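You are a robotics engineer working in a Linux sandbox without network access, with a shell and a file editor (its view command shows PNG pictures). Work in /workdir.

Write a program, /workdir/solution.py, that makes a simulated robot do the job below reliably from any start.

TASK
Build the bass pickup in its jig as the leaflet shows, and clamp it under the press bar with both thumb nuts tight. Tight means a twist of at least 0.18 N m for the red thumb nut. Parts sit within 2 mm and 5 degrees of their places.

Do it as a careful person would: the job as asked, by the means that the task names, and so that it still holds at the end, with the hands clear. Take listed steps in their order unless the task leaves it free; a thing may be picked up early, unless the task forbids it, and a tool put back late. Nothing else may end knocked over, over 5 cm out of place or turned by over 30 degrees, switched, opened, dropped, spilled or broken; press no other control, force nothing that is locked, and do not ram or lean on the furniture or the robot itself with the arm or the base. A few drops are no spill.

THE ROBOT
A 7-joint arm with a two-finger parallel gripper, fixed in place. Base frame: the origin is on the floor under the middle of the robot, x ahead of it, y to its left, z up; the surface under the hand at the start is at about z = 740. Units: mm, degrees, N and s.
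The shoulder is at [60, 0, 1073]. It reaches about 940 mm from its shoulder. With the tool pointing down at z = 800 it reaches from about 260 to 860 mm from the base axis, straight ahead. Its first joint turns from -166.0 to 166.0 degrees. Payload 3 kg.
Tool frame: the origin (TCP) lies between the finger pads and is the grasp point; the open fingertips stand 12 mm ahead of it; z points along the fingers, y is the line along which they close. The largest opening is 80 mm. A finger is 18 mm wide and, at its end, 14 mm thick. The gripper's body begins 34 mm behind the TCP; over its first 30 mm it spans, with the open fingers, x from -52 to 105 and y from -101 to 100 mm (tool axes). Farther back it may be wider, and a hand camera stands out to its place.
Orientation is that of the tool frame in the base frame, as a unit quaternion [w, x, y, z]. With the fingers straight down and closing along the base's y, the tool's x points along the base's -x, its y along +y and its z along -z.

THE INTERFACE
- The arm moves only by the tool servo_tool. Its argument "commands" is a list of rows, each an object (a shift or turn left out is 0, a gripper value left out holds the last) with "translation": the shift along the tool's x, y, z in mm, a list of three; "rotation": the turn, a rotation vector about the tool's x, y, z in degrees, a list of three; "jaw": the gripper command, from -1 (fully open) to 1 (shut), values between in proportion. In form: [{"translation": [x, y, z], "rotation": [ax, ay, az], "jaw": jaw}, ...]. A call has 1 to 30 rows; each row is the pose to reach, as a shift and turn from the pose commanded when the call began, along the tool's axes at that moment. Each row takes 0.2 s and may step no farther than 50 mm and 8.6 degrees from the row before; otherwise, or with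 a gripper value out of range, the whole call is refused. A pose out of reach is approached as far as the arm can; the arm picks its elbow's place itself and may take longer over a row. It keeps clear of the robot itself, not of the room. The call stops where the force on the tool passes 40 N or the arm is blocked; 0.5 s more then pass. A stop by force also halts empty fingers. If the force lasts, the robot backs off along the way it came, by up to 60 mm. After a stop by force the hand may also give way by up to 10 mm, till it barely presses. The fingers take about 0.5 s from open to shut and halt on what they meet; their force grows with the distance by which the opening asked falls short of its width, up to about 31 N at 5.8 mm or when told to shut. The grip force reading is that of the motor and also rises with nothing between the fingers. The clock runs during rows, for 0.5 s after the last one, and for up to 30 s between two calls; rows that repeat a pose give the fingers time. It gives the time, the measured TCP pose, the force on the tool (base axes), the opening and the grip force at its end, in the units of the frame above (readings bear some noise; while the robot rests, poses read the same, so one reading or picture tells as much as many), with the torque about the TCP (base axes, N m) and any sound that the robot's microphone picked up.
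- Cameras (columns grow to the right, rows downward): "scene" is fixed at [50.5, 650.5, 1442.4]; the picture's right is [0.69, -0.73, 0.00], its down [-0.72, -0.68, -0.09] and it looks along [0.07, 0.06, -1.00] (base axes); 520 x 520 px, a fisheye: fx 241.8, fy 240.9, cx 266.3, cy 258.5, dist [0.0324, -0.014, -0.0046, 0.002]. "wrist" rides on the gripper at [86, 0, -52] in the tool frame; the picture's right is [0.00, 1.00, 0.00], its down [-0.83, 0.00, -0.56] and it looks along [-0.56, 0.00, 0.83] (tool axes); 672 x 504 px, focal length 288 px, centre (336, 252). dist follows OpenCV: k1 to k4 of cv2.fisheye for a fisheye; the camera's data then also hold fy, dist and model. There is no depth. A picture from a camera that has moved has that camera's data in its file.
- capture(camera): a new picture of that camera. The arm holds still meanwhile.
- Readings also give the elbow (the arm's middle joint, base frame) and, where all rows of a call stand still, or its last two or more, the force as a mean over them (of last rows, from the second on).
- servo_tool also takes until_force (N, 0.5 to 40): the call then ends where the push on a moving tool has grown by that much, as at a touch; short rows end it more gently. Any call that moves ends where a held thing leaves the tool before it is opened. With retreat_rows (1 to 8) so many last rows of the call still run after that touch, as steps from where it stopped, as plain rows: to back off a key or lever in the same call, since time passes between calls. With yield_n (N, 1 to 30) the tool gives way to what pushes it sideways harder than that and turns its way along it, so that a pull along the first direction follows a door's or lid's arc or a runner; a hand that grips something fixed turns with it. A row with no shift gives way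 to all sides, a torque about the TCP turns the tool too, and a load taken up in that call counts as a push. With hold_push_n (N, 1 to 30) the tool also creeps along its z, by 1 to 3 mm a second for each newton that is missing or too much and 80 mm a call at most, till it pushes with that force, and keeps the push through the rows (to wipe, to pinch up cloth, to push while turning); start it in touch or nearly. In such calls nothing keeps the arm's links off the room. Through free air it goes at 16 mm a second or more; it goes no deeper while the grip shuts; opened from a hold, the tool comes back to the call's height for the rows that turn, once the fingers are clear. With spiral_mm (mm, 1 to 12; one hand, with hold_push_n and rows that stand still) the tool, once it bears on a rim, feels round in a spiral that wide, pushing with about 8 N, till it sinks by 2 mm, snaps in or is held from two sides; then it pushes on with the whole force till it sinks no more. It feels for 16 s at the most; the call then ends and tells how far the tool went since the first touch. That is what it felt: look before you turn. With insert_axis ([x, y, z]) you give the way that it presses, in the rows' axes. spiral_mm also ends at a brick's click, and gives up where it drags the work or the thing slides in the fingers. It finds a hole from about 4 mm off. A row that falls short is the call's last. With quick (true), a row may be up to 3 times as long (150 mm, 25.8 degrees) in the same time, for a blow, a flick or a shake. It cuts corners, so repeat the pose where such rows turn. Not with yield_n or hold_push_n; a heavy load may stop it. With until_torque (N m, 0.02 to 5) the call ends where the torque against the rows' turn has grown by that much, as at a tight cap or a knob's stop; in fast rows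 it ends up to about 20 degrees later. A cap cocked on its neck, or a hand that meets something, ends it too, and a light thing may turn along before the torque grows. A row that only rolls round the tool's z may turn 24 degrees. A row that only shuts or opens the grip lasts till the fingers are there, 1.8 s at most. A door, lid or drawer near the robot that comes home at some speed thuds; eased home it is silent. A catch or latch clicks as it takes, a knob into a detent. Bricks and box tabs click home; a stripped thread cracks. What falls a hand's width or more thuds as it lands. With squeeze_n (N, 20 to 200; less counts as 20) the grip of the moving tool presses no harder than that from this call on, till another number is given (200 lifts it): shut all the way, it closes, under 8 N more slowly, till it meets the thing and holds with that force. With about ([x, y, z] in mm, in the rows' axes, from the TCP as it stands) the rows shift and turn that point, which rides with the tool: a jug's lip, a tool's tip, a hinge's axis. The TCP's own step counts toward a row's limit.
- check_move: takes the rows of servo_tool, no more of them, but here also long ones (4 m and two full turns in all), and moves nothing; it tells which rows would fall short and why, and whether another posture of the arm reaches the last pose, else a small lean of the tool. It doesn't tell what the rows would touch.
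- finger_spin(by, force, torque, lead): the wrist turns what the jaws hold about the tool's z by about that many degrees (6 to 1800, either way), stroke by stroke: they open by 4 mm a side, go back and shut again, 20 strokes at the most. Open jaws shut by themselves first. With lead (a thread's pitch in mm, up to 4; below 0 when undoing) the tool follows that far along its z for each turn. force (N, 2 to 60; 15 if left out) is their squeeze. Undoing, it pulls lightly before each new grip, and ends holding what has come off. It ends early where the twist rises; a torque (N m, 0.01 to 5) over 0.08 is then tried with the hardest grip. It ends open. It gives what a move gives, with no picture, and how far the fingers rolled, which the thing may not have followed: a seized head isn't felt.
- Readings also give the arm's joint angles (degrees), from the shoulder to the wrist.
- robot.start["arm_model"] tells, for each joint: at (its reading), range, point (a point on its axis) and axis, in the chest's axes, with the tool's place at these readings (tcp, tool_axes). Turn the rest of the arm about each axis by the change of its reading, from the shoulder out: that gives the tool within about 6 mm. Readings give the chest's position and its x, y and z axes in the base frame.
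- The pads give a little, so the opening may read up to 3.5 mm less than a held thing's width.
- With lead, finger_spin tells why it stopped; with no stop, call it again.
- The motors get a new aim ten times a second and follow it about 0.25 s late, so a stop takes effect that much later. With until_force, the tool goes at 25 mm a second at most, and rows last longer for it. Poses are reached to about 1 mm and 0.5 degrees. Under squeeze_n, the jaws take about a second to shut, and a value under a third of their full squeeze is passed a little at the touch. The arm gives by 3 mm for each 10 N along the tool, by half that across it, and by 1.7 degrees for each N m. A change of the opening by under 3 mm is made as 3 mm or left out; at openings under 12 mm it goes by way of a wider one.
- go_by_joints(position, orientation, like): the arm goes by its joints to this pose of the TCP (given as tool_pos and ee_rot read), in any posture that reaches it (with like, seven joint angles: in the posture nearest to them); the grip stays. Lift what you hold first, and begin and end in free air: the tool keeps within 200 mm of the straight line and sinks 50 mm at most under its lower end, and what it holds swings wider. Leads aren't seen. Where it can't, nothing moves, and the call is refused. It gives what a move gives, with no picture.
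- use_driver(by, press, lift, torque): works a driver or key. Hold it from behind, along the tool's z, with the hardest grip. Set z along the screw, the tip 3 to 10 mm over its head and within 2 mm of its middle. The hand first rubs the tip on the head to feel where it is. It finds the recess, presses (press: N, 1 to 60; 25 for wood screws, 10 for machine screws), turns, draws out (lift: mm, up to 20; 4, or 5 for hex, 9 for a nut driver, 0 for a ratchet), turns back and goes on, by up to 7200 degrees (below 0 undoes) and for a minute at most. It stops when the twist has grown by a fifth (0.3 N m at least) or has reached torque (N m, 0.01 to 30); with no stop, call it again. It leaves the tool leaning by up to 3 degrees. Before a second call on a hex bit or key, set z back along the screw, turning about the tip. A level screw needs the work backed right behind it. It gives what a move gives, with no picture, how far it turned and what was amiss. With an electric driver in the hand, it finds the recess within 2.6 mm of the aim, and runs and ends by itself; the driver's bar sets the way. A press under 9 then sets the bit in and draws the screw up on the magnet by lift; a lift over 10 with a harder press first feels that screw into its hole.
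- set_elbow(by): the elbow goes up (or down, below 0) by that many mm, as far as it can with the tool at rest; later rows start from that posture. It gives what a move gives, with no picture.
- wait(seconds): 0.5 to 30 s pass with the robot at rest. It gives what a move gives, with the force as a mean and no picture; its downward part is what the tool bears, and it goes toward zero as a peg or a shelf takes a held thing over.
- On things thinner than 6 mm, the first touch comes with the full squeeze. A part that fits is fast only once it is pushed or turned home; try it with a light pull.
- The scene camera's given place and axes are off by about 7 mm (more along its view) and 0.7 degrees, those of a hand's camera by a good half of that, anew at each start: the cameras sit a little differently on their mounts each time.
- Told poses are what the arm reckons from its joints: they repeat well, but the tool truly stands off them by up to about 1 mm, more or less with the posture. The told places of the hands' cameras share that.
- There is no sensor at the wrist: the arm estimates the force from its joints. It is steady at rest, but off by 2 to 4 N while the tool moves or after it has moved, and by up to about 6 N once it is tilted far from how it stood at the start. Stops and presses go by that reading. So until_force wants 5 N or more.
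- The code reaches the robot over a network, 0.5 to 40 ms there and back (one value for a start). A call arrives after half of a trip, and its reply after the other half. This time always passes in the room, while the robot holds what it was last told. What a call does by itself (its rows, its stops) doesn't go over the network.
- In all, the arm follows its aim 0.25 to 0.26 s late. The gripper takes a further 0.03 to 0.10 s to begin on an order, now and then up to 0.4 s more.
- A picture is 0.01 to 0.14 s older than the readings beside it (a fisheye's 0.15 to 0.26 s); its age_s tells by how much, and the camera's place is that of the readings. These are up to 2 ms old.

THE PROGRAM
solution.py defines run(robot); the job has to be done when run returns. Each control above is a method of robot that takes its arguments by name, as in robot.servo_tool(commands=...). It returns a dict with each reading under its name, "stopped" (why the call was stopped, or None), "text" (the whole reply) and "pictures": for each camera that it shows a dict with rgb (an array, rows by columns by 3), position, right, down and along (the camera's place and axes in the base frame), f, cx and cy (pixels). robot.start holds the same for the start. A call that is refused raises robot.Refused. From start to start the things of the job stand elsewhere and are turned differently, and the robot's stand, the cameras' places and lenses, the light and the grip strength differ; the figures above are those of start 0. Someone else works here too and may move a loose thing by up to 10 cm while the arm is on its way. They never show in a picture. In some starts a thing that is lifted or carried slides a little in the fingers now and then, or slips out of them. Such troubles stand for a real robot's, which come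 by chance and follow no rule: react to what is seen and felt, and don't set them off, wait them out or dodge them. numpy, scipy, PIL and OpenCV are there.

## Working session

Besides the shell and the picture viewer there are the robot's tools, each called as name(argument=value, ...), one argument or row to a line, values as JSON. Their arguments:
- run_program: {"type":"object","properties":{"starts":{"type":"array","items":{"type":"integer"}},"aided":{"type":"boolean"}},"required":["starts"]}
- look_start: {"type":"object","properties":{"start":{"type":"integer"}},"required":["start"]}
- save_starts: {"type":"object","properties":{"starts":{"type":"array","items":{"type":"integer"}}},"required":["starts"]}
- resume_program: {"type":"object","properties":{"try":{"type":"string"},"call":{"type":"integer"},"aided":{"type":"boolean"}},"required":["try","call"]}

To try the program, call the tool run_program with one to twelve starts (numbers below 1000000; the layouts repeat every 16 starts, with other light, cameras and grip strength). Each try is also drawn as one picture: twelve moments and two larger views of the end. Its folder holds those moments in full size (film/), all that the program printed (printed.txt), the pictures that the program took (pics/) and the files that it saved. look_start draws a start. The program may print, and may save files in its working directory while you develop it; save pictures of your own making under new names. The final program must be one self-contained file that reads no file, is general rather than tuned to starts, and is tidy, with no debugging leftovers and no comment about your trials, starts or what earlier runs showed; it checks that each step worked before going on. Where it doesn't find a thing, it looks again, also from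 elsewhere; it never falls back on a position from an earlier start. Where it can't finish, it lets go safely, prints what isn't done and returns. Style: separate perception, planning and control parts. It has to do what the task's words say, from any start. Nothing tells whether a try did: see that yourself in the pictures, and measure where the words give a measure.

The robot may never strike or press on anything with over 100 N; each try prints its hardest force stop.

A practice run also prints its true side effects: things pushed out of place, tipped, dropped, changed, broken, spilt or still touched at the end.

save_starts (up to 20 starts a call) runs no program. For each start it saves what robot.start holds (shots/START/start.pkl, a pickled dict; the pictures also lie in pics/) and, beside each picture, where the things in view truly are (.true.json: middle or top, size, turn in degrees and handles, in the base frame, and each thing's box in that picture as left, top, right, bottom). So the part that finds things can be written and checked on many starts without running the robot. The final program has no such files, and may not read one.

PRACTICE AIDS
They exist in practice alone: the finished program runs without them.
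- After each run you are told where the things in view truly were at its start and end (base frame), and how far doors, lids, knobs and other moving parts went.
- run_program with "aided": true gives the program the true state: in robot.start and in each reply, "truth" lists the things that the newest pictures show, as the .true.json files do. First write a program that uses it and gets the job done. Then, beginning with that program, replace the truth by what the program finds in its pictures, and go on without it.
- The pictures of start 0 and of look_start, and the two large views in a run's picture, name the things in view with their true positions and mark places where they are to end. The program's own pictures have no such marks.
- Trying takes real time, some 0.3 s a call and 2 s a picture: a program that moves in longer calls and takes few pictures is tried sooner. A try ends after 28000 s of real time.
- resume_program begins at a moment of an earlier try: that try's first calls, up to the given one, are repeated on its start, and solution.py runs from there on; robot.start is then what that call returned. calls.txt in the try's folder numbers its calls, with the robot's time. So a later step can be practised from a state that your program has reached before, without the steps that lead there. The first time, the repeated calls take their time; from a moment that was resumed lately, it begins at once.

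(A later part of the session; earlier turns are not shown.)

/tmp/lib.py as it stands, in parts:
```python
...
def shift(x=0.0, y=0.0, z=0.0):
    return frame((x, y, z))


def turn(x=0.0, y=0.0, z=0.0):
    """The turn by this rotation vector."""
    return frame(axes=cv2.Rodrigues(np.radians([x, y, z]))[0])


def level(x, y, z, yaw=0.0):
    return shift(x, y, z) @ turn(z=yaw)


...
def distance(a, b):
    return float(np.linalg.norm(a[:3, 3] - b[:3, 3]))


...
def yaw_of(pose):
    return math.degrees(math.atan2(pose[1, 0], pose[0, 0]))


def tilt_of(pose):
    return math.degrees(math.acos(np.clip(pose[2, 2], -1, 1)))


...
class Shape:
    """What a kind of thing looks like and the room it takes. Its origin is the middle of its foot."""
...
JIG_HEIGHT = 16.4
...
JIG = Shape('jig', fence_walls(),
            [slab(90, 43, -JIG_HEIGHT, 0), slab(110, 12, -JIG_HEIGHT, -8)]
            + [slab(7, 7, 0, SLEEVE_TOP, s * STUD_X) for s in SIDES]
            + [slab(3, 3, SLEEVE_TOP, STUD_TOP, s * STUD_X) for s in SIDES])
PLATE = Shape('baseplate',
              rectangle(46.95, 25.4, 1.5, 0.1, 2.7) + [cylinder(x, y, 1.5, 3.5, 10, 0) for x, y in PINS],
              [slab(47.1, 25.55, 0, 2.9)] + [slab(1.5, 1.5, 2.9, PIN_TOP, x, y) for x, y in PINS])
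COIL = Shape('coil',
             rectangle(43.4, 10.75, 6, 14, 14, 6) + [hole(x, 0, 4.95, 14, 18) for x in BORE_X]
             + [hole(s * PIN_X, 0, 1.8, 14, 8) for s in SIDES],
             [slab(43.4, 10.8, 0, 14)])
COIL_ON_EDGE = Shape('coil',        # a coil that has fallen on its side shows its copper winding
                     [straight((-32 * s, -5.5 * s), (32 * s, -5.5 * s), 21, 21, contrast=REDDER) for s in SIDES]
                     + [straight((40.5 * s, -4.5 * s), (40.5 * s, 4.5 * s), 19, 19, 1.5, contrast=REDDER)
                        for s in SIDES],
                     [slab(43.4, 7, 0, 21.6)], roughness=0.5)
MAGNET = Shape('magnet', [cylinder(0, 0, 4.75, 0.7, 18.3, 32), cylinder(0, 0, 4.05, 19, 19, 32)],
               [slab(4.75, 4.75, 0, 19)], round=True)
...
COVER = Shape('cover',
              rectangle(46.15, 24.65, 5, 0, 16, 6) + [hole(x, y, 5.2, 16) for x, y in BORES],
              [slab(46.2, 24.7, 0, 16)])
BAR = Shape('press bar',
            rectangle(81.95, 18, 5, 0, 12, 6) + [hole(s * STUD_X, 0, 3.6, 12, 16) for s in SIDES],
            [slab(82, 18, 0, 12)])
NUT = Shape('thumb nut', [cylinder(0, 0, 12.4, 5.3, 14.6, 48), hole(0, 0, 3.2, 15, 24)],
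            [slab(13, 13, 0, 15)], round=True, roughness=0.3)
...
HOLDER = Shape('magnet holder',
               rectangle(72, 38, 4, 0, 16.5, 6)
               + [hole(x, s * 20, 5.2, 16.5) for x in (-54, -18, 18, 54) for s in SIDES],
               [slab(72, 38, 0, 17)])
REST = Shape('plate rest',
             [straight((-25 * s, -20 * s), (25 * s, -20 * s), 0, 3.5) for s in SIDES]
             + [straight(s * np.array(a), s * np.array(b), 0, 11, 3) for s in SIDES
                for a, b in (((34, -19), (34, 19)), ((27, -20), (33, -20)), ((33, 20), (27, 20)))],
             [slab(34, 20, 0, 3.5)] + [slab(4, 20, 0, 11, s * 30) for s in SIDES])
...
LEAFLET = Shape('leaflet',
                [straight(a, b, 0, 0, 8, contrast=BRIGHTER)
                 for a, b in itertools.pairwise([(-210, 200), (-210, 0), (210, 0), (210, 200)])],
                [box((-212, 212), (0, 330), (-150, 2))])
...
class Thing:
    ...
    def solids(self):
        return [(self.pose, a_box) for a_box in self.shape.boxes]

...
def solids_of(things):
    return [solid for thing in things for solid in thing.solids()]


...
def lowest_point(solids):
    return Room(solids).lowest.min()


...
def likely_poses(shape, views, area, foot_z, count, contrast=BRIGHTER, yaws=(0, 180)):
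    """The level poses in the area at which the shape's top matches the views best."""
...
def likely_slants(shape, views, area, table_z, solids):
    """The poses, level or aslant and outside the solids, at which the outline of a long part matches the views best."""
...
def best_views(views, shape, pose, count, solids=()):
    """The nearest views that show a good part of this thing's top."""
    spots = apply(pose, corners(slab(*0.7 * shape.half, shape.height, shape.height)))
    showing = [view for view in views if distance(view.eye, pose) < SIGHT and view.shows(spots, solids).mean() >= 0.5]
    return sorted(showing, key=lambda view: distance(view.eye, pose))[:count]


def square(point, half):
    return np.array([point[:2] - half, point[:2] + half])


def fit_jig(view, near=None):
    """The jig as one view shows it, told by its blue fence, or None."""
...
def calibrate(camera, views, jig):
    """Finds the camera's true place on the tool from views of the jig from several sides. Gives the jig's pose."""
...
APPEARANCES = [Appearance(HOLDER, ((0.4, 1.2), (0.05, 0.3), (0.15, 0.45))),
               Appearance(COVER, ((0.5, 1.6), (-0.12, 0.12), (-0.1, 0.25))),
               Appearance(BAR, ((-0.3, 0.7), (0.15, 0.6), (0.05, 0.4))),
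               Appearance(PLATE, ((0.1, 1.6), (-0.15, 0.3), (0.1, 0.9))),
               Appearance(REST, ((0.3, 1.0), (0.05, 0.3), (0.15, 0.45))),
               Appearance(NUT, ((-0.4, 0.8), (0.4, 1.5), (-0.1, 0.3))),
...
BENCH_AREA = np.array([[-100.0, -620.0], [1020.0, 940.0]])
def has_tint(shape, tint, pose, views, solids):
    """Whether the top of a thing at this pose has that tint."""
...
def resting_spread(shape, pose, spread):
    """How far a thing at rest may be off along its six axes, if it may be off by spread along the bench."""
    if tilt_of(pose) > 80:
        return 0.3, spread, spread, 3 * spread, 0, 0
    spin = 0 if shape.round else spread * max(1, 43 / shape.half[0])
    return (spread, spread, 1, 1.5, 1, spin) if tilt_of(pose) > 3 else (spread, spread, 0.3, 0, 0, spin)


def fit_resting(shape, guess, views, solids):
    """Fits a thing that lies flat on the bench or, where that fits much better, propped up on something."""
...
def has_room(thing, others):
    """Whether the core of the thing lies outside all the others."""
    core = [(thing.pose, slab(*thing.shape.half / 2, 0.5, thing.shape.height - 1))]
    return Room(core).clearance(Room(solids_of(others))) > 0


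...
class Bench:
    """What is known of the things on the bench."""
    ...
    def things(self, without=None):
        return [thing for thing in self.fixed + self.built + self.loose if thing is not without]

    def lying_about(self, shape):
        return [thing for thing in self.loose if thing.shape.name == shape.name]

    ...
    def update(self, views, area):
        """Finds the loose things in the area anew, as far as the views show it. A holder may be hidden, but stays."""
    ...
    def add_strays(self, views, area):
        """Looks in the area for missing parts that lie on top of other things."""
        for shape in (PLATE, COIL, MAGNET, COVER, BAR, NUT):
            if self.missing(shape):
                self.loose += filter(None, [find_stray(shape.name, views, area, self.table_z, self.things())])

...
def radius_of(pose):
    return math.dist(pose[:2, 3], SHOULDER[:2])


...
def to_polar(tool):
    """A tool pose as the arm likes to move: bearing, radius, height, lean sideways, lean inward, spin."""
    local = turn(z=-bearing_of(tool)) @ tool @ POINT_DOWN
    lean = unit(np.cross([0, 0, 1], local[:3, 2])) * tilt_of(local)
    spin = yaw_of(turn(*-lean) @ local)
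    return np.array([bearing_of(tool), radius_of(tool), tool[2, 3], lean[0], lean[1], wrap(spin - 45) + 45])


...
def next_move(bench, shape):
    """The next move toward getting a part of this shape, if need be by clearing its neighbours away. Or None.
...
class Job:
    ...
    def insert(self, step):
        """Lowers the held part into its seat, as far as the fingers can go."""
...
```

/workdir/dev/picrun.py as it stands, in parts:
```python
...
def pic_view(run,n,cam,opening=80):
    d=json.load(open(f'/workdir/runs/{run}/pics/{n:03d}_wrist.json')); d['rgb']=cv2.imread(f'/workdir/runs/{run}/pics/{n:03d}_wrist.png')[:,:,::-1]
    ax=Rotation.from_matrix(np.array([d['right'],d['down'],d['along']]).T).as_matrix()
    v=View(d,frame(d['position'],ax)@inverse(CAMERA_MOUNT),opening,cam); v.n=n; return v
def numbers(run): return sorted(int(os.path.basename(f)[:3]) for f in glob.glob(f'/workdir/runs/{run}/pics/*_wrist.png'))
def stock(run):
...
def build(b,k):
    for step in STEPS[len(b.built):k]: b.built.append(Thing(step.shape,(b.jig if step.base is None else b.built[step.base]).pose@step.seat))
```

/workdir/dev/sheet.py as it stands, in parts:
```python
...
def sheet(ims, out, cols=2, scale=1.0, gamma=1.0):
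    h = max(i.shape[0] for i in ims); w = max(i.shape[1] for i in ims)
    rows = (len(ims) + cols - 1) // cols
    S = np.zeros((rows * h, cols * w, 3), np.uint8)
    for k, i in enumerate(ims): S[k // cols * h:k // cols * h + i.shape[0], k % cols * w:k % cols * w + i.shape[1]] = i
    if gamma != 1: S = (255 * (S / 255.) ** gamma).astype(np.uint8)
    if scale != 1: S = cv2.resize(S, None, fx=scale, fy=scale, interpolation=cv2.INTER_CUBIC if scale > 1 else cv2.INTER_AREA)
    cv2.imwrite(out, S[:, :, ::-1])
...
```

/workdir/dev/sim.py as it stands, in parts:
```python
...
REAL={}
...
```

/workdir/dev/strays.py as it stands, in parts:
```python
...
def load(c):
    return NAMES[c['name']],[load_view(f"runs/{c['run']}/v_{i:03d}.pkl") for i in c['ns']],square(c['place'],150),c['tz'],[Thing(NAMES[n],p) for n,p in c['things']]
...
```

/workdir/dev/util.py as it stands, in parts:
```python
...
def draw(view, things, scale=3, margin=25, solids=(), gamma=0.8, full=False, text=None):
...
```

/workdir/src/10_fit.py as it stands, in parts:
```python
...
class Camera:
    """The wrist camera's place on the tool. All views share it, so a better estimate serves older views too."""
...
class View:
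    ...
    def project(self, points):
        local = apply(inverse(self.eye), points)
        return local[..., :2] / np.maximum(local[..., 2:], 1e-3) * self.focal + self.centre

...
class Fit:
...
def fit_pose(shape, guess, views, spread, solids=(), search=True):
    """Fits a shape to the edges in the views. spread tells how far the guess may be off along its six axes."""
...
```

View /workdir/runs/055_start214/film.png

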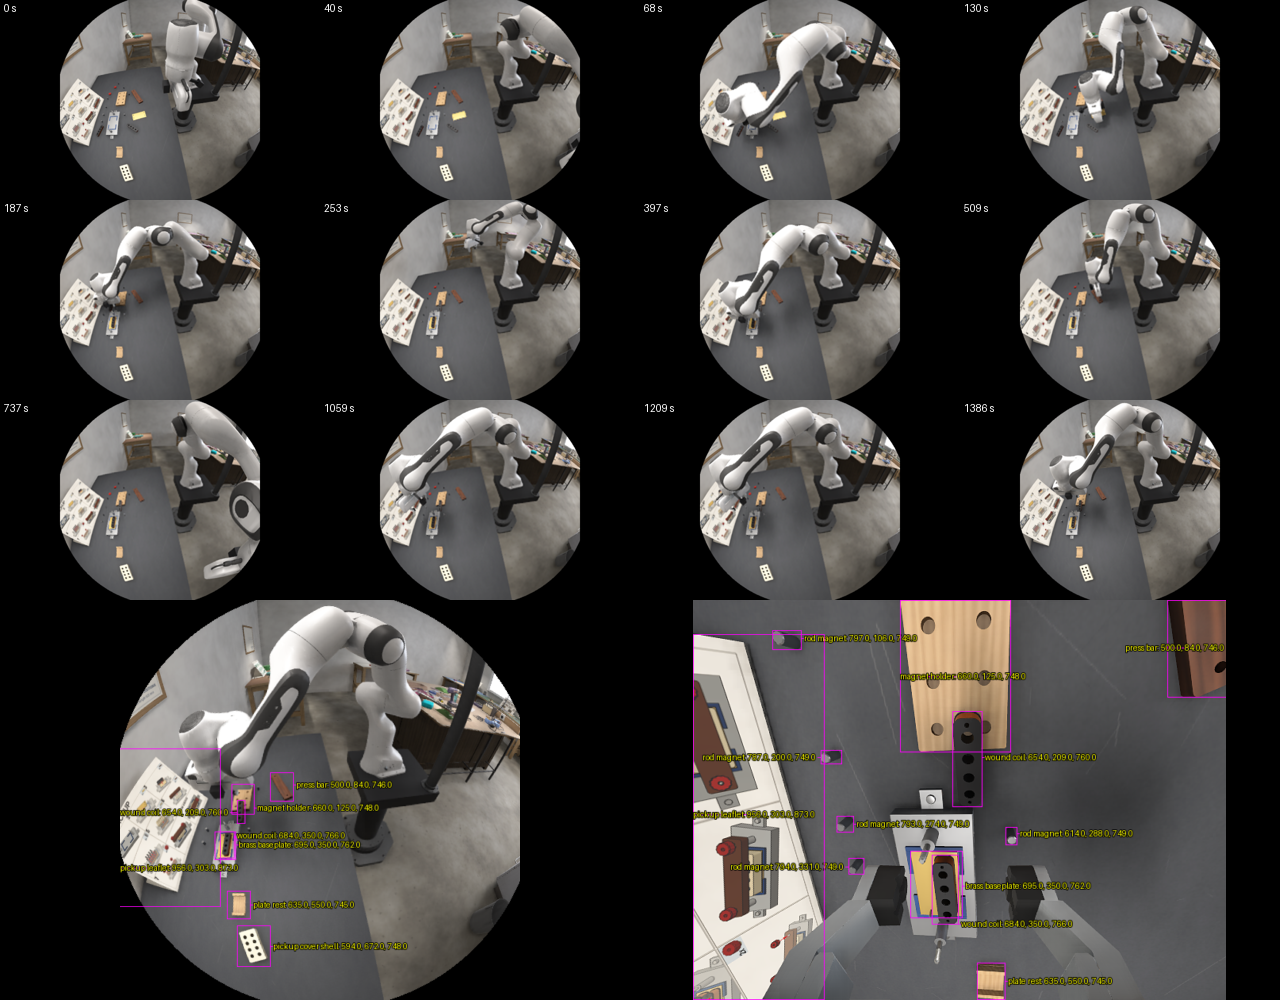

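```bash
cd /workdir && cat > dev/t64.py <<'E'
import sys; sys.path.insert(0,'/workdir/dev')
from picrun import *
run=sys.argv[1]; cam=Camera()
for n in numbers(run):
    if int(sys.argv[2])<=n<=int(sys.argv[3]):
        v=pic_view(run,n,cam); print(n,v.tool[:3,3].round().astype(int),round(to_polar(v.tool)[5]),end=' | ')
E
python3 dev/t64.py 055_start214 100 700 | sed 's/\[ */[/g; s/  */ /g' | fold -w 4000
```

```text
102 [553 394 791] 104 | 105 [684 350 791] 60 | 112 [684 351 808] 60 | 115 [786 374 784] 41 | 118 [785 375 758] 41 | 122 [785 374 789] 40 | 129 [741 199 779] 74 | 134 [742 199 761] 73 | 137 [742 199 790] 73 | 143 [627 206 930] -70 | 145 [626 206 930] 0 | 147 [626 206 930] 90 | 149 [627 206 929] 175 | 152 [705 351 808] 62 | 157 [169 353 1012] 0 | 159 [318 266 1011] 0 | 161 [409 120 1011] 0 | 164 [426 -51 1011] 0 | 166 [363 -212 1011] 0 | 170 [568 -474 980] 0 | 173 [721 -216 981] 0 | 175 [749 84 982] 0 | 177 [655 357 982] 0 | 179 [450 575 980] 0 | 183 [169 685 981] 0 | 185 [203 727 1001] 175 | 188 [485 605 1000] 175 | 191 [696 381 1000] 175 | 193 [795 89 1000] 175 | 195 [768 -217 1001] 175 | 197 [619 -486 1000] 175 | 201 [695 351 930] -70 | 203 [694 350 931] 0 | 205 [695 350 929] 90 | 207 [694 351 930] 175 | 209 [652 219 787] 66 | 214 [653 221 931] -70 | 216 [652 219 930] 0 | 218 [653 219 930] 90 | 220 [653 220 929] 175 | 223 [653 219 790] 68 | 228 [651 219 931] -70 | 230 [652 218 930] 0 | 232 [653 219 930] 90 | 234 [652 219 930] 175 | 237 [706 352 807] 61 | 242 [168 353 1011] 0 | 244 [317 265 1010] 0 | 247 [410 120 1011] 0 | 250 [427 -52 1010] 0 | 253 [363 -212 1010] 0 | 256 [567 -476 980] 0 | 259 [721 -215 982] 0 | 262 [751 84 981] 0 | 264 [656 358 981] 0 | 267 [450 575 981] 0 | 269 [169 685 980] 0 | 272 [202 727 1000] 175 | 275 [485 606 1001] 175 | 278 [695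 380 1000] 175 | 281 [796 90 1002] 175 | 283 [769 -218 1002] 175 | 285 [619 -486 1000] 175 | 288 [514 99 781] 0 | 295 [492 81 930] -70 | 297 [492 79 930] 0 | 299 [492 79 930] 90 | 301 [493 80 930] 175 | 306 [168 352 1013] 0 | 308 [318 265 1010] 0 | 311 [410 120 1011] 0 | 314 [426 -53 1011] 0 | 317 [363 -213 1010] 0 | 320 [568 -474 980] 0 | 323 [721 -216 981] 0 | 325 [751 84 981] 0 | 327 [656 358 981] 0 | 330 [449 575 982] 0 | 333 [169 685 980] 0 | 336 [203 726 1001] 175 | 339 [484 606 1001] 175 | 341 [697 380 1000] 175 | 343 [794 90 1000] 175 | 345 [768 -217 1001] 175 | 347 [620 -486 1001] 175 | 351 [694 352 931] -70 | 353 [694 351 930] 0 | 355 [695 351 930] 90 | 357 [695 350 930] 175 | 359 [653 220 787] 65 | 363 [652 220 930] -70 | 365 [653 220 931] 0 | 367 [652 219 930] 90 | 370 [653 220 930] 175 | 372 [706 350 807] 62 | 377 [169 355 1012] 0 | 380 [317 264 1010] 0 | 383 [409 119 1011] 0 | 386 [426 -53 1011] 0 | 389 [363 -213 1012] 0 | 392 [567 -474 981] 0 | 395 [720 -216 980] 0 | 397 [748 85 982] 0 | 399 [656 357 980] 0 | 402 [450 576 981] 0 | 404 [170 686 980] 0 | 407 [202 727 1001] 175 | 411 [485 607 1001] 175 | 413 [696 379 1000] 175 | 415 [797 90 1001] 175 | 417 [767 -217 1001] 175 | 419 [619 -485 1002] 175 | 423 [694 352 930] -70 | 425 [693 351 930] 0 | 427 [695 350 930] 90 | 429 [695 351 930] 175 | 431 [652 219 787] 66 | 436 [652 220 930] -70 | 438 [652 219 930] 1 | 440 [653 219 930] 90 | 442 [653 220 930] 175 | 445 [707 351 807] 62 | 449 [168 353 1013] 0 | 452 [317 265 1011] 0 | 454 [410 119 1010] 0 | 457 [425 -52 1011] 0 | 460 [362 -213 1011] 0 | 463 [566 -475 981] 0 | 466 [722 -216 980] 0 | 468 [750 83 981] 0 | 471 [655 357 981] 0 | 473 [448 574 980] 0 | 475 [169 685 982] 0 | 478 [202 727 1000] 175 | 481 [486 605 1000] 175 | 483 [694 379 1001] 175 | 485 [795 90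 1001] 175 | 487 [767 -217 1001] 175 | 489 [619 -486 1001] 175 | 492 [506 75 779] 0 | 499 [482 55 930] -70 | 501 [482 57 930] 0 | 503 [482 55 930] 90 | 505 [483 56 929] 175 | 509 [168 352 1010] 0 | 512 [317 266 1011] 0 | 515 [410 119 1010] 0 | 518 [425 -52 1011] 0 | 521 [363 -213 1011] 0 | 524 [568 -475 980] 0 | 528 [721 -216 980] 0 | 530 [750 83 980] 0 | 532 [654 357 981] 0 | 534 [447 574 980] 0 | 537 [170 687 980] 0 | 539 [203 727 1001] 175 | 542 [485 605 1000] 175 | 544 [695 381 1001] 175 | 546 [796 90 1000] 175 | 548 [767 -217 1001] 175 | 550 [618 -487 1000] 175 | 554 [694 351 930] -70 | 556 [695 351 930] 0 | 558 [695 350 930] 90 | 560 [695 351 930] 175 | 562 [654 219 788] 66 | 566 [653 219 930] -70 | 568 [653 219 930] 0 | 570 [653 219 930] 90 | 572 [654 220 930] 175 | 574 [706 350 807] 61 | 579 [169 353
 1011] 0 | 581 [318 266 1011] 0 | 584 [410 120 1011] 0 | 587 [426 -52 1011] 0 | 590 [362 -213 1010] 0 | 593 [567 -475 981] 0 | 596 [721 -215 981] 0 | 598 [750 84 982] 0 | 600 [656 358 981] 0 | 602 [449 574 982] 0 | 605 [169 686 982] 0 | 608 [203 726 1001] 175 | 611 [485 606 1000] 175 | 613 [696 382 1000] 175 | 615 [794 89 1001] 175 | 617 [769 -217 1000] 175 | 619 [618 -486 1002] 175 | 623 [694 351 930] -70 | 625 [695 350 930] 0 | 627 [695 350 930] 90 | 629 [696 351 930] 175 | 631 [652 218 787] 66 | 635 [652 219 930] -70 | 637 [652 219 930] 0 | 639 [652 219 930] 90 | 641 [652 219 930] 175 | 643 [705 352 808] 62 | 648 [169 354 1011] 0 | 650 [318 266 1010] 0 | 653 [410 119 1010] 0 | 656 [427 -52 1011] 0 | 659 [363 -213 1010] 0 | 662 [569 -474 981] 0 | 665 [720 -216 980] 0 | 667 [750 84 982] 0 | 669 [657 357 979] 0 | 671 [451 575 983] 0 | 674 [169 685 980] 0 | 677 [202 727 1000] 175 | 680 [485 606 1001] 175 | 682 [695 380 1000] 175 | 684 [796 89 1001] 175 | 686 [768 -217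 1001] 175 | 688 [618 -486 1001] 175 | 692 [695 351 930] -70 | 694 [694 350 930] 0 | 696 [695 351 930] 90 | 698 [695 351 930] 175 | 700 [653 231 792] 65 | 
```

```bash
cd /workdir && cat > dev/t65.py <<'E'
import sys; sys.path.insert(0,'/workdir/dev')
from picrun import *
run='055_start214'; cam,b=stock(run); build(b,2)
b.loose=[t for t in b.loose if t.shape not in (PLATE,COIL)]
pickle.dump((cam.mount,[(t.shape.name,t.pose) for t in b.things()]),open('/tmp/b214.pkl','wb'))
def show(t): return (t.shape.name,t.shape is COIL_ON_EDGE,t.pose[:3,3].round(1),round(yaw_of(t.pose),1),round(tilt_of(t.pose),1),t.pose[:3,2].round(2))
ims=[]
for ns,at in (((143,145,147,149),(627,206)),((201,203,205,207),(695,351)),((214,216,218,220),(653,220))):
    b.loose=[t for t in b.loose if t.shape.name!='coil']
    views=[pic_view(run,n,cam) for n in ns]; area=square(np.array(at,float),150)
    b.update(views,area); print(ns,'update',[show(t) for t in b.lying_about(COIL)])
    b.add_strays(views,area); print('   strays',[show(t) for t in b.lying_about(COIL)],[show(t) for t in b.lying_about(HOLDER)+b.lying_about(BAR)])
    for t in b.lying_about(COIL):
        v=pic_view(run,209,cam,35.6); sol=solids_of(b.things(t)); f=fit_pose(t.shape,t.pose,[v],resting_spread(t.shape,t.pose,2),sol); print('   refit',f.quality,f.share,show(Thing(t.shape,f.pose)))
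        ims+=[draw(views[1],[(t.shape,t.pose)],3),draw(v,[(t.shape,t.pose),(t.shape,f.pose)],1.2)]
sheet(ims,'/tmp/a.png',4)
E
OMP_NUM_THREADS=1 python3 dev/t65.py
```

```text
(143, 145, 147, 149) update []
   strays [] [('magnet holder', False, array([660.2, 125.7, 740.9]), 90.1, 0.0, array([-0.,  0.,  1.])), ('press bar', False, array([530.8, 115.3, 740.3]), 117.9, 0.0, array([0., 0., 1.]))]
(201, 203, 205, 207) update [('coil', False, array([654.2, 227.2, 747.2]), 86.6, 11.2, array([0. , 0.2, 1. ]))]
   strays [('coil', False, array([654.2, 227.2, 747.2]), 86.6, 11.2, array([0. , 0.2, 1. ]))] [('magnet holder', False, array([660.2, 125.7, 740.9]), 90.1, 0.0, array([-0.,  0.,  1.])), ('press bar', False, array([530.8, 115.3, 740.3]), 117.9, 0.0, array([0., 0., 1.]))]
   refit 0.20033589231736285 0.8306451612903226 ('coil', False, array([654.1, 228.2, 746.7]), 88.4, 12.0, array([0. , 0.2, 1. ]))
(214, 216, 218, 220) update [('coil', False, array([654.2, 227.1, 748.1]), 88.4, 13.1, array([0. , 0.2, 1. ]))]
   strays [('coil', False, array([654.2, 227.1, 748.1]), 88.4, 13.1, array([0. , 0.2, 1. ]))] [('magnet holder', False, array([660.3, 125.9, 740.8]), 90.1, 0.0, array([0., 0., 1.])), ('press bar', False, array([530.6, 115.6, 740.3]), 118.1, 0.0, array([0., 0., 1.]))]
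   refit 0.2695285923823511 0.8306451612903226 ('coil', False, array([654.2, 227.8, 747.1]), 88.6, 15.2, array([0. , 0.3, 1. ]))
```

View /tmp/a.png

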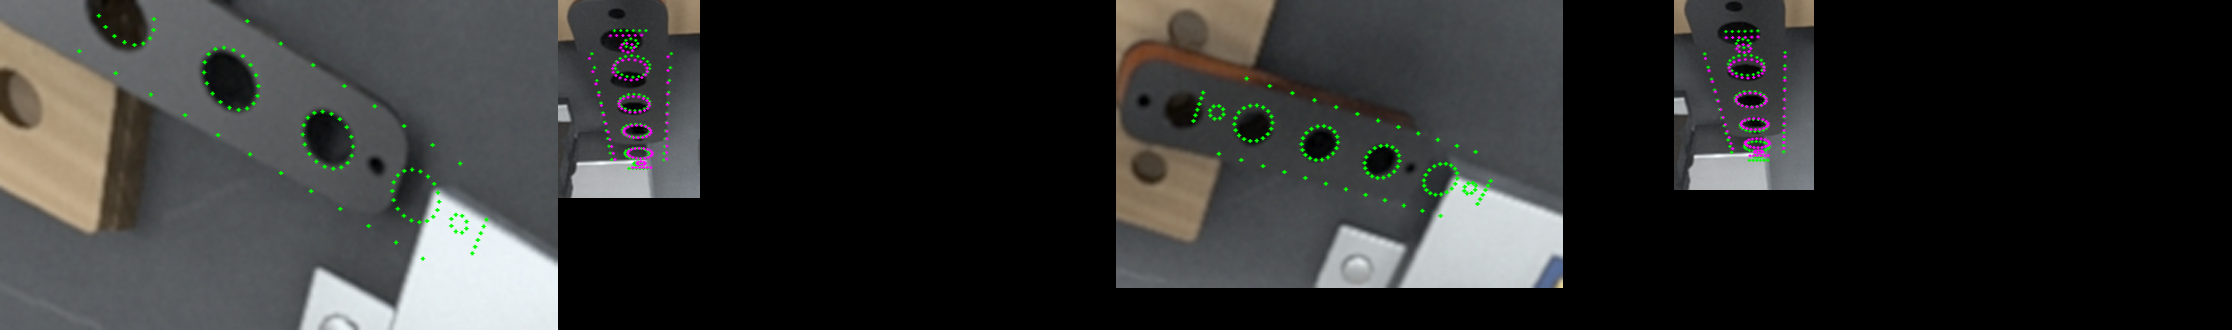

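```bash
cd /workdir && cat > dev/t66.py <<'E'
import sys; sys.path.insert(0,'/workdir/dev')
from picrun import *
run='055_start214'; mount,things=pickle.load(open('/tmp/b214.pkl','rb')); cam=Camera(); cam.mount=mount
S={s.name:s for s in (JIG,LEAFLET,PLATE,COIL,MAGNET,COVER,BAR,NUT,HOLDER,REST)}; others=[Thing(S[n],p) for n,p in things]; sol=solids_of(others); tz=others[0].pose[2,3]-JIG_HEIGHT
def show(p): return (p[:3,3].round(1),round(yaw_of(p),1),round(tilt_of(p),1))
wrong=level(654.2,227.1,748.1,88.4)@turn(y=13.1)
for ns,at in (((143,145,147,149),(627,206)),((201,203,205,207),(695,351)),((214,216,218,220),(653,220))):
    views=[pic_view(run,n,cam) for n in ns]; area=square(np.array(at,float),150)
    for dx in (0,-19,19):
        f=fit_pose(COIL,wrong@shift(dx),best_views(views,COIL,wrong,3,sol),(2,2,2,3,2,2),sol); print(ns,dx,round(f.quality,2),show(f.pose),round(lowest_point(Thing(COIL,f.pose).solids())-tz,1))
        if dx==-19: true=f.pose
    print('  level guesses',[(round(s,2),*show(g)) for s,g in likely_poses(COIL,views,area,tz,40) if distance(g,true)<40][:4])
    for h in (6,12): print('  at',h,[(k,round(s,2),*show(g)) for k,(s,g) in enumerate(likely_poses(COIL,views,area,tz+h,40)) if distance(g,true)<40][:3])
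    sl=likely_slants(COIL,views,area,tz,sol); print('  slants',round(sl[0][0],2),round(sl[24][0],2),[(k,round(s,2),*show(g)) for k,(s,g) in enumerate(sl) if distance(g,true)<25][:4])
E
OMP_NUM_THREADS=1 python3 dev/t66.py | sed 's/array//g'; cat dev/strays.py
```

```text
(143, 145, 147, 149) 0 0.5 (([654.7, 226.5, 747.7]), 88.4, 16.0) -4.5
(143, 145, 147, 149) -19 0.74 (([654.2, 207.7, 753.4]), 88.9, 17.5) 0.0
(143, 145, 147, 149) 19 0.41 (([655.2, 245.3, 742.6]), 88.3, 14.4) -8.5
  level guesses [(0.31, ([651.5, 210.5, 740.3]), 84.1, 0.0), (0.3, ([659.5, 212.5, 740.3]), 99.9, 0.0), (0.25, ([655.5, 230.5, 740.3]), 84.1, 0.0)]
  at 6 [(0, 0.37, ([657.5, 210.5, 746.3]), 94.7, 0.0), (3, 0.3, ([655.5, 230.5, 746.3]), 89.4, 0.0), (14, 0.25, ([655.5, 192.5, 746.3]), 89.4, 0.0)]
  at 12 [(1, 0.43, ([655.5, 210.5, 752.3]), 89.4, 0.0), (3, 0.35, ([655.5, 194.5, 752.3]), 94.7, 0.0), (4, 0.31, ([653.5, 230.5, 752.3]), 94.7, 0.0)]
  slants 0.46 0.42 [(51, np.float32(0.4), ([659.9, 207.2, 748.7]), 95.1, 26.1), (72, np.float32(0.38), ([657.1, 206.8, 750.8]), 95.1, 15.9), (103, np.float32(0.36), ([656.9, 209.3, 753.6]), 95.1, 12.0), (112, np.float32(0.36), ([662.4, 206.1, 751.7]), 84.5, 26.1)]
(201, 203, 205, 207) 0 0.6 (([654.3, 226.3, 747.7]), 89.1, 15.0) -3.9
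(201, 203, 205, 207) -19 0.76 (([654. , 207.7, 753.3]), 88.9, 16.5) 0.6
(201, 203, 205, 207) 19 0.51 (([654.8, 245. , 743. ]), 88.8, 13.7) -7.7
  level guesses [(0.29, ([653.5, 227.5, 740.3]), 78.9, 0.0), (0.28, ([657.5, 209.5, 740.3]), 94.7, 0.0), (0.24, ([667.5, 211.5, 740.3]), 110.4, 0.0), (0.2, ([677.5, 203.5, 740.3]), 152.5, 0.0)]
  at 6 [(0, 0.39, ([655.5, 229.5, 746.3]), 84.1, 0.0), (5, 0.31, ([655.5, 209.5, 746.3]), 94.7, 0.0), (13, 0.24, ([679.5, 207.5, 746.3]), 157.8, 0.0)]
  at 12 [(0, 0.43, ([653.5, 211.5, 752.3]), 84.1, 0.0), (1, 0.38, ([655.5, 231.5, 752.3]), 84.1, 0.0), (5, 0.21, ([679.5, 209.5, 752.3]), 152.5, 0.0)]
  slants 0.51 0.41 [(28, np.float32(0.4), ([655.2, 205.6, 752.6]), 84.5, 33.7), (33, np.float32(0.39), ([656.6, 211.7, 758.4]), 95.1, 31.7), (38, np.float32(0.38), ([649.2, 210.1, 763.2]), 84.5, 43.6), (41, np.float32(0.37), ([649.4, 209.1, 758.6]), 84.5, 33.7)]
(214, 216, 218, 220) 0 0.52 (([654.1, 226.4, 748.2]), 89.0, 16.0) -4.3
(214, 216, 218, 220) -19 0.71 (([654. , 207.8, 753.5]), 89.0, 17.8) -0.1
(214, 216, 218, 220) 19 0.43 (([654.6, 245.3, 742.9]), 89.1, 14.0) -7.9
  level guesses [(0.36, ([657.5, 210.5, 740.3]), 94.7, 0.0), (0.26, ([655.5, 230.5, 740.3]), 84.1, 0.0)]
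  at 6 [(0, 0.4, ([657.5, 210.5, 746.3]), 94.7, 0.0), (1, 0.33, ([655.5, 230.5, 746.3]), 84.1, 0.0), (23, 0.23, ([657.5, 192.5, 746.3]), 94.7, 0.0)]
  at 12 [(1, 0.44, ([655.5, 212.5, 752.3]), 94.7, 0.0), (3, 0.32, ([653.5, 230.5, 752.3]), 94.7, 0.0), (4, 0.32, ([655.5, 194.5, 752.3]), 94.7, 0.0)]
  slants 0.52 0.44 [(110, np.float32(0.36), ([655.5, 206. , 751.2]), 84.5, 21.1), (121, np.float32(0.36), ([655.8, 211.4, 756.5]), 84.5, 10.6), (126, np.float32(0.36), ([656.1, 211.8, 759.8]), 95.1, 15.9), (131, np.float32(0.36), ([658.7, 211.2, 756.8]), 84.5, 15.9)]
"""Rebuilds the bench at each STRAY search of some runs -> /tmp/strays.pkl"""
import sys,re,os; sys.path.insert(0,'dev')
from sim import *
NAMES={s.name:s for s in (JIG,LEAFLET,HOLDER,REST)+PARTS if s is not COIL_ON_EDGE}
def cases(run):
    k=0; out=[]; lines=open(f'runs/{run}/log.txt').read().split('\n'); place=None
    for i,l in enumerate(lines):
        if l.startswith(' fit('): depth_ok=True; pending=True
        if re.match(r' *seen_in_place',l):
            ind=len(l)-len(l.lstrip())
            for l2 in lines[i+1:]:
                if len(l2)-len(l2.lstrip())<=ind: break
                if l2.strip().startswith('-> ['): k+=1
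        m=re.match(r' *look_around\(\[(.*?)\]',l)
        if m: place=np.array(m.group(1).split(),float)
        m=re.match(r' *STRAY (.*?) \[(.*?)\] (.*)',l)
        if m: out.append((run,m.group(1),[int(x) for x in m.group(2).split(',')],k,place,m.group(3)))
    return out
def rebuild(run,name,ns,k,place,told):
    n=int(run.split('start')[1]); ts=[Thing(t.shape,t.pose.copy()) for t in REAL[n%16]]; b=bench_of(ts)
    cam=load_view(f'runs/{run}/v_{ns[0]:03d}.pkl').camera; views=[load_view(f'runs/{run}/v_{i:03d}.pkl',cam) for i in ns]
    close=[load_view(f'runs/{run}/v_{i:03d}.pkl',cam) for i in range(19,25)]
    b.jig.pose=fit_pose(JIG,b.jig.pose,close,(1,1,1,0,0,0.5),b.jig.solids()[2:]).pose; b.table_z=b.jig.pose[2,3]-JIG_HEIGHT
    b.loose=[t for t in b.loose if t.shape not in PARTS]
    for step in STEPS[:k]: b.built.append(Thing(step.shape,(b.jig if step.base is None else b.built[step.base]).pose@step.seat))
    b.update(views,square(place,150))
    return dict(run=run,name=name,ns=ns,k=k,place=place,told=told,tz=b.table_z,things=[(t.shape.name,t.pose) for t in b.things()])
def load(c):
    return NAMES[c['name']],[load_view(f"runs/{c['run']}/v_{i:03d}.pkl") for i in c['ns']],square(c['place'],150),c['tz'],[Thing(NAMES[n],p) for n,p in c['things']]
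if __name__=='__main__':
    cs=[rebuild(*c) for run in sys.argv[1:] for c in cases(run)]
    pickle.dump(cs,open('/tmp/strays.pkl','wb'))
    for i,c in enumerate(cs): print(i,c['run'],c['name'],c['ns'][0],c['k'],c['place'],c['told'])
```

```bash
cd /workdir && cat > dev/t67.py <<'E'
import sys; sys.path.insert(0,'/workdir/dev')
from picrun import *
run='055_start214'; mount,things=pickle.load(open('/tmp/b214.pkl','rb')); cam=Camera(); cam.mount=mount
S={s.name:s for s in (JIG,LEAFLET,PLATE,COIL,MAGNET,COVER,BAR,NUT,HOLDER,REST)}; others=[Thing(S[n],p) for n,p in things]
b=Bench(others[0].pose,others[1]); b.built=others[2:4]; b.loose=others[4:]
def show(t): return (t.shape.name,t.shape is COIL_ON_EDGE,t.pose[:3,3].round(1),round(yaw_of(t.pose),1),round(tilt_of(t.pose),1))
lo,hi=map(int,sys.argv[1:3])
views=[pic_view(run,n,cam) for n in numbers(run) if lo<=n<=hi]; print(len(views))
b.update(views,BENCH_AREA)
for t in b.loose:
    if t.shape is not MAGNET: print(show(t))
for t in b.lying_about(COIL):
    near=best_views(views,t.shape,t.pose,3); sol=solids_of(b.things(t)); print([v.n for v in near],fit_pose(t.shape,t.pose,near,resting_spread(t.shape,t.pose,1),sol).quality)
    v=pic_view(run,int(sys.argv[3]),cam,50); print('close',fit_pose(t.shape,t.pose,[v],resting_spread(t.shape,t.pose,2),sol).quality)
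    sheet([draw(v,[(t.shape,t.pose)],3) for v in near]+[draw(v,[(t.shape,t.pose)],1,60)],f'/tmp/a{lo}.png',4)
    mv=next_move(b,COIL); print(mv and (show(mv.thing),mv.grasp is not None))
E
export OMP_NUM_THREADS=1; (python3 dev/t67.py 242 285 288 > /tmp/o1 2>&1 & sleep 2; python3 dev/t67.py 449 489 492 > /tmp/o2 2>&1; wait); cat /tmp/o1 /tmp/o2 | sed 's/array//g'
```

```text
17
('magnet holder', False, ([660.8, 125.9, 740.9]), 90.1, 0.0)
('cover', False, ([593.3, 673.8, 740.6]), 107.4, 0.0)
('press bar', False, ([532.4, 114.8, 740.3]), 118.0, 0.0)
('plate rest', False, ([635. , 551.1, 740.4]), 89.8, 0.0)
('thumb nut', False, ([753.8, -33.3, 740.6]), 0.0, 0.0)
('thumb nut', False, ([789. ,  51.5, 740.4]), -0.0, 0.0)
17
('magnet holder', False, ([660.3, 125.9, 740.8]), 90.0, 0.0)
('cover', False, ([593.1, 673.6, 740.7]), 107.4, 0.0)
('press bar', False, ([518.5,  98.9, 740.4]), 114.8, 0.0)
('plate rest', False, ([635.1, 550.8, 740.4]), 90.0, 0.0)
('thumb nut', False, ([753.4, -33.2, 740.4]), 0.0, 0.0)
('thumb nut', False, ([788.6,  51.1, 740.4]), -0.0, 0.0)
```

```bash
cd /workdir && cat > dev/t68.py <<'E'
import sys; sys.path.insert(0,'/workdir/dev')
from picrun import *
run='055_start214'; mount,things=pickle.load(open('/tmp/b214.pkl','rb')); cam=Camera(); cam.mount=mount
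S={s.name:s for s in (JIG,LEAFLET,PLATE,COIL,MAGNET,COVER,BAR,NUT,HOLDER,REST)}; others=[Thing(S[n],p) for n,p in things]; tz=others[0].pose[2,3]-JIG_HEIGHT
def show(p): return (p[:3,3].round(1),round(yaw_of(p),1),round(tilt_of(p),1))
lo,hi=map(int,sys.argv[1:3])
views=[pic_view(run,n,cam) for n in numbers(run) if lo<=n<=hi]
for k in (2,7,6):
    ap=APPEARANCES[k]; sol=solids_of(t for t in others if t.shape is not BAR)
    for score,g in likely_poses(ap.shape,views,BENCH_AREA,tz,4,ap.contrast):
        near=best_views(views,ap.shape,g,3,sol); f=fit_resting(ap.shape,g,near,sol) if near else Fit(g)
        print(k,round(score,2),show(g),len(near),has_tint(ap.shape,ap.tint,g,near,sol),round(f.quality,2),show(f.pose),has_room(Thing(ap.shape,f.pose),others))
sheet([pic_view(run,n,cam).rgb for n in map(int,sys.argv[3].split(','))],f'/tmp/a{lo}.png',4)
E
export OMP_NUM_THREADS=1; (python3 dev/t68.py 242 285 247,261,288 > /tmp/o1 2>&1 & sleep 2; python3 dev/t68.py 449 489 454,492 > /tmp/o2 2>&1; wait); cat /tmp/o1 /tmp/o2 | sed 's/array//g' | cut -c1-200; awk '$1>=270 && $1<=300' runs/055_start214/calls.txt | head -0; grep -n "" runs/055_start214/calls.txt | sed -n '255,285p' | cut -d: -f2 | tr '\n' ';'
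```

```text
2 0.67 (([532.5, 114.5, 740.3]), 119.2, 0.0) 3 True 0.71 (([532.4, 114.8, 740.3]), 118.0, 0.0) False
2 0.38 (([524.5, 130.5, 740.3]), 119.2, 0.0) 3 True 0.53 (([524.5, 129.7, 740.3]), 117.9, 0.0) False
2 0.38 (([538.5, 100.5, 740.3]), 119.2, 0.0) 3 True 0.55 (([540. , 100.3, 740.3]), 118.0, 0.0) False
2 0.37 (([682.5, 136.5, 740.3]), 88.7, 0.0) 0 False 0.0 (([682.5, 136.5, 740.3]), 88.7, 0.0) False
7 0.39 (([658.5,  58.5, 740.3]), 0.0, 0.0) 3 False 0.4 (([658.5,  59.3, 740.2]), 0.0, 0.0) False
7 0.38 (([658.5, 302.5, 740.3]), 90.2, 0.0) 3 False 0.49 (([659.1, 302.5, 740.1]), 90.1, 0.0) False
7 0.36 (([674.5, 344.5, 740.3]), 90.2, 0.0) 2 False 0.98 (([674.8, 344.5, 740.3]), 89.8, 0.0) False
7 0.36 (([714.5, 344.5, 740.3]), 90.2, 0.0) 3 False 0.51 (([715.2, 344.5, 740.3]), 90.3, 0.0) False
6 0.5 (([582.5, 670.5, 740.3]), 105.2, 0.0) 0 False 0.0 (([582.5, 670.5, 740.3]), 105.2, 0.0) False
6 0.5 (([604.5, 678.5, 740.3]), 105.2, 0.0) 0 False 0.0 (([604.5, 678.5, 740.3]), 105.2, 0.0) False
6 0.39 (([600.5, 696.5, 740.3]), 105.2, 0.0) 2 False 0.37 (([600.4, 693.9, 744.8]), 105.4, 9.8) False
6 0.38 (([576.5, 688.5, 740.3]), 110.4, 0.0) 3 False 0.33 (([574.8, 688.6, 744.5]), 110.3, 9.6) False
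Traceback (most recent call last):
  File "/workdir/dev/t68.py", line 13, in <module>
    sheet([pic_view(run,n,cam).rgb for n in map(int,sys.argv[3].split(','))],f'/tmp/a{lo}.png',4)
           ~~~~~~~~^^^^^^^^^^^
  File "/workdir/dev/picrun.py", line 6, in pic_view
    d=json.load(open(f'/workdir/runs/{run}/pics/{n:03d}_wrist.json')); d['rgb']=cv2.imread(f'/workdir/runs/{run}/pics/{n:03d}_wrist.png')[:,:,::-1]
                ~~~~^^^^^^^^^^^^^^^^^^^^^^^^^^^^^^^^^^^^^^^^^^^^^^^^
FileNotFoundError: [Errno 2] No such file or directory: '/workdir/runs/055_start214/pics/261_wrist.json'
2 0.69 (([518.5,  98.5, 740.3]), 113.7, 0.0) 3 True 0.76 (([518.5,  98.9, 740.4]), 114.8, 0.0) False
2 0.39 (([524.5,  84.5, 740.3]), 116.4, 0.0) 3 True 0.56 (([525.3,  84.3, 740.3]), 115.2, 0.0) False
2 0.38 (([510.5, 114.5, 740.3]), 113.7, 0.0) 3 True 0.58 (([511.2, 114.7, 740.3]), 114.8, 0.0) False
2 0.36 (([682.5, 136.5, 740.3]), 88.7, 0.0) 0 False 0.0 (([682.5, 136.5, 740.3]), 88.7, 0.0) False
7 0.38 (([658.5,  58.5, 740.3]), 0.0, 0.0) 3 False 0.46 (([659.1,  59.2, 740.2]), 0.1, 0.0) False
7 0.38 (([658.5, 302.5, 740.3]), 90.2, 0.0) 3 False 0.51 (([658.5, 302.6, 740.2]), 90.2, 0.0) False
7 0.37 (([674.5, 344.5, 740.3]), 90.2, 0.0) 2 False 0.98 (([674.8, 344.5, 740.3]), 89.8, 0.0) False
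7 0.36 (([714.5, 344.5, 740.3]), 90.2, 0.0) 3 False 0.49 (([714.8, 344.5, 740.3]), 90.1, 0.0) False
6 0.53 (([582.5, 670.5, 740.3]), 105.2, 0.0) 0 False 0.0 (([582.5, 670.5, 740.3]), 105.2, 0.0) False
6 0.52 (([604.5, 678.5, 740.3]), 105.2, 0.0) 0 False 0.0 (([604.5, 678.5, 740.3]), 105.2, 0.0) False
6 0.42 (([600.5, 696.5, 740.3]), 105.2, 0.0) 2 False 0.33 (([600.6, 693.8, 744.8]), 104.7, 9.8) False
6 0.41 (([576.5, 688.5, 740.3]), 110.4, 0.0) 3 False 0.13 (([576.9, 688.5, 740.3]), 110.2, 0.0) False
255 514.7 s servo_tool;256 516.4 s servo_tool;257 517.7 s servo_tool;258 520.5 s servo_tool;259 520.5 s capture;260 523.2 s servo_tool;261 523.2 s capture;262 526.6 s servo_tool;263 526.6 s capture;264 529.7 s servo_tool;265 529.7 s capture;266 539.8 s servo_tool;267 540.6 s set_elbow;268 544.4 s servo_tool;269 544.4 s capture;270 546.1 s servo_tool;271 546.1 s capture;272 547.1 s set_elbow;273 548.8 s servo_tool;274 548.9 s capture;275 549.9 s set_elbow;276 551.6 s servo_tool;277 551.6 s capture;278 552.6 s set_elbow;279 554.5 s servo_tool;280 554.5 s capture;281 555.5 s set_elbow;282 558.0 s servo_tool;283 558.0 s capture;284 559.2 s set_elbow;285 562.3 s servo_tool;
```

```bash
cd /workdir && cat dev/sim.py | head -30; ls -d runs/* | sed 's/_start.*//' | sort | uniq -c | tail -22 | tr '\n' ' '; cat > dev/t69.py <<'E'
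"""Coil candidates in the surveys of tidy runs: true ones against false ones."""
import sys; sys.path.insert(0,'/workdir/dev')
from picrun import *
import sim
BORED=Shape('coil',COIL.walls[4:8],COIL.boxes); out=[]
for run in sys.argv[2:]:
  try:
    cam=Camera(); ns=numbers(run)[1:]
    for k,n in enumerate(ns):
        fit=fit_jig(pic_view(run,n,cam))
        if fit: break
    views=[pic_view(run,n,cam) for n in ns[k+1:k+18]]; far=best_views(views,JIG,fit.pose,8); rough=calibrate(cam,far,fit.pose)
    close=[v for v in (pic_view(run,n,cam) for n in ns[k+18:k+25]) if distance(v.eye,rough)<200 and np.linalg.norm(v.project(rough[:3,3])-v.centre)<15]
    jig=calibrate(cam,far+close,rough); tz=jig[2,3]-JIG_HEIGHT
    real=[Thing({s.name:s for s in (JIG,LEAFLET,PLATE,COIL,MAGNET,COVER,BAR,NUT,HOLDER,REST)}[t.shape.name],t.pose) for t in sim.REAL[int(run.split('start')[1])%16]]
    coils=[t for t in real if t.shape is COIL]; others=[t for t in real if t.shape not in (COIL,MAGNET)]; sol=solids_of(others); ap=APPEARANCES[6]
    for score,g in likely_poses(COIL,views,BENCH_AREA,tz,26):
        if score<0.22: break
        near=best_views(views,COIL,g,3,sol); d=min(distance(g,t.pose) for t in coils)
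        if len(near)>1 and radius_of(g)>300 and (d<6 or has_room(Thing(COIL,g),others+coils)):
            f=fit_resting(COIL,g,near,sol); h=fit_pose(BORED,f.pose,near,(.1,.1,.1,0,0,0),sol,search=False)
            out.append((run,d<6,score,has_tint(COIL,ap.tint,g,near,sol),f.quality,h.quality,tilt_of(f.pose),g[:2,3]))
  except Exception as e: print(run,repr(e))
pickle.dump(out,open(f'/tmp/coils{sys.argv[1]}.pkl','wb'))
E
export OMP_NUM_THREADS=1; R=($(ls runs | grep -E 'start(1[5-9][0-9]|2[0-9][0-9])$' | while read r; do [ ! -f runs/$r/log.txt ] && [ -f runs/$r/calls.txt ] && echo $r; done)); echo ${#R[@]}; (timeout 560 python3 dev/t69.py 1 ${R[@]:0:29} & sleep 3; timeout 555 python3 dev/t69.py 2 ${R[@]:29}; wait)
```

```text
"""Offline run of the fetch logic (things teleport). sim.py real|shuffled first last"""
import sys,time; sys.path.insert(0,'dev')
from util import *; m=load_lib(globals()); import inv; from top import top
np.set_printoptions(precision=0,suppress=True,linewidth=200)
S=dict(inv.S,leaflet=LEAFLET,coil=COIL)
REAL={}
for run in sorted(r for r in glob.glob('runs/*/bench.pkl') if r < 'runs/04'): REAL[int(run.split('start')[1].split('/')[0])%16]=[Thing(S[n],p) for n,p in pickle.load(open(run,'rb'))]
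def bench_of(ts):
    b=Bench(ts[0].pose,[t for t in ts if t.shape is LEAFLET][0]); b.loose=[t for t in ts if t.shape not in (JIG,LEAFLET)]; return b
POOL={s:[] for s in PARTS}
for ts in REAL.values():
    j=bench_of(ts).jig.pose
    for t in ts:
        if t.shape in PARTS: POOL[t.shape].append(apply(inverse(j),t.pose[:3,3])[:2])
def layout(kind,n):
    r=np.random.default_rng(n); ts=[Thing(t.shape,t.pose.copy()) for t in REAL[n%16]]
    if kind=='real':
        for t in ts:
            if t.shape is LEAFLET: t.pose=shift(*r.normal(0,1.2,2))@t.pose
            elif t.shape is not JIG and tilt_of(t.pose)<3: t.pose=shift(*r.normal(0,0.7,2))@t.pose
        return bench_of(ts)
    b=bench_of([t for t in ts if t.shape not in PARTS]); leaf=b.fixed[1].pose; foot=level(*leaf[:3,3],yaw_of(leaf))
    for shape in (BAR,PLATE,COVER,COIL,COIL,NUT,NUT)+(MAGNET,)*8:
        while True:
            xy=POOL[shape][r.integers(len(POOL[shape]))]+r.normal(0,25,2); p=level(*apply(b.jig.pose,(*xy,0))[:2],b.table_z,r.uniform(0,360)); t=Thing(shape,p)
            if kind=='fallen' and shape is MAGNET and r.random()<0.3: t.pose=p@ON_ITS_SIDE
            if kind=='tipped' and shape is NUT: t.pose=p@tilted_nut(r.choice([90,180]))
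            if 320<radius_of(p)<870 and Room(t.solids()).clearance(Room(solids_of(b.things())+[(foot,box((-212,212),(0,300),(-10,30)))]))>15: break
        b.loose.append(t)
    return b
      1 runs/034       1 runs/035       1 runs/036       1 runs/037       1 runs/038       1 runs/039       1 runs/040       1 runs/041       1 runs/042       1 runs/043      12 runs/044       1 runs/045       1 runs/046       4 runs/047       5 runs/048       4 runs/049      12 runs/050       6 runs/051       6 runs/052       6 runs/053      12 runs/054      10 runs/055 69
033_start158 AttributeError("'NoneType' object has no attribute 'pose'")
034_start158 FileNotFoundError(2, 'No such file or directory')
035_start168 AttributeError("'NoneType' object has no attribute 'pose'")
036_start168 AttributeError("'NoneType' object has no attribute 'pose'")
038_start168 AttributeError("'NoneType' object has no attribute 'pose'")
039_start168 AttributeError("'NoneType' object has no attribute 'pose'")
040_start168 AttributeError("'NoneType' object has no attribute 'pose'")
041_start168 AttributeError("'NoneType' object has no attribute 'pose'")
042_start168 AttributeError("'NoneType' object has no attribute 'pose'")
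043_start168 AttributeError("'NoneType' object has no attribute 'pose'")
```

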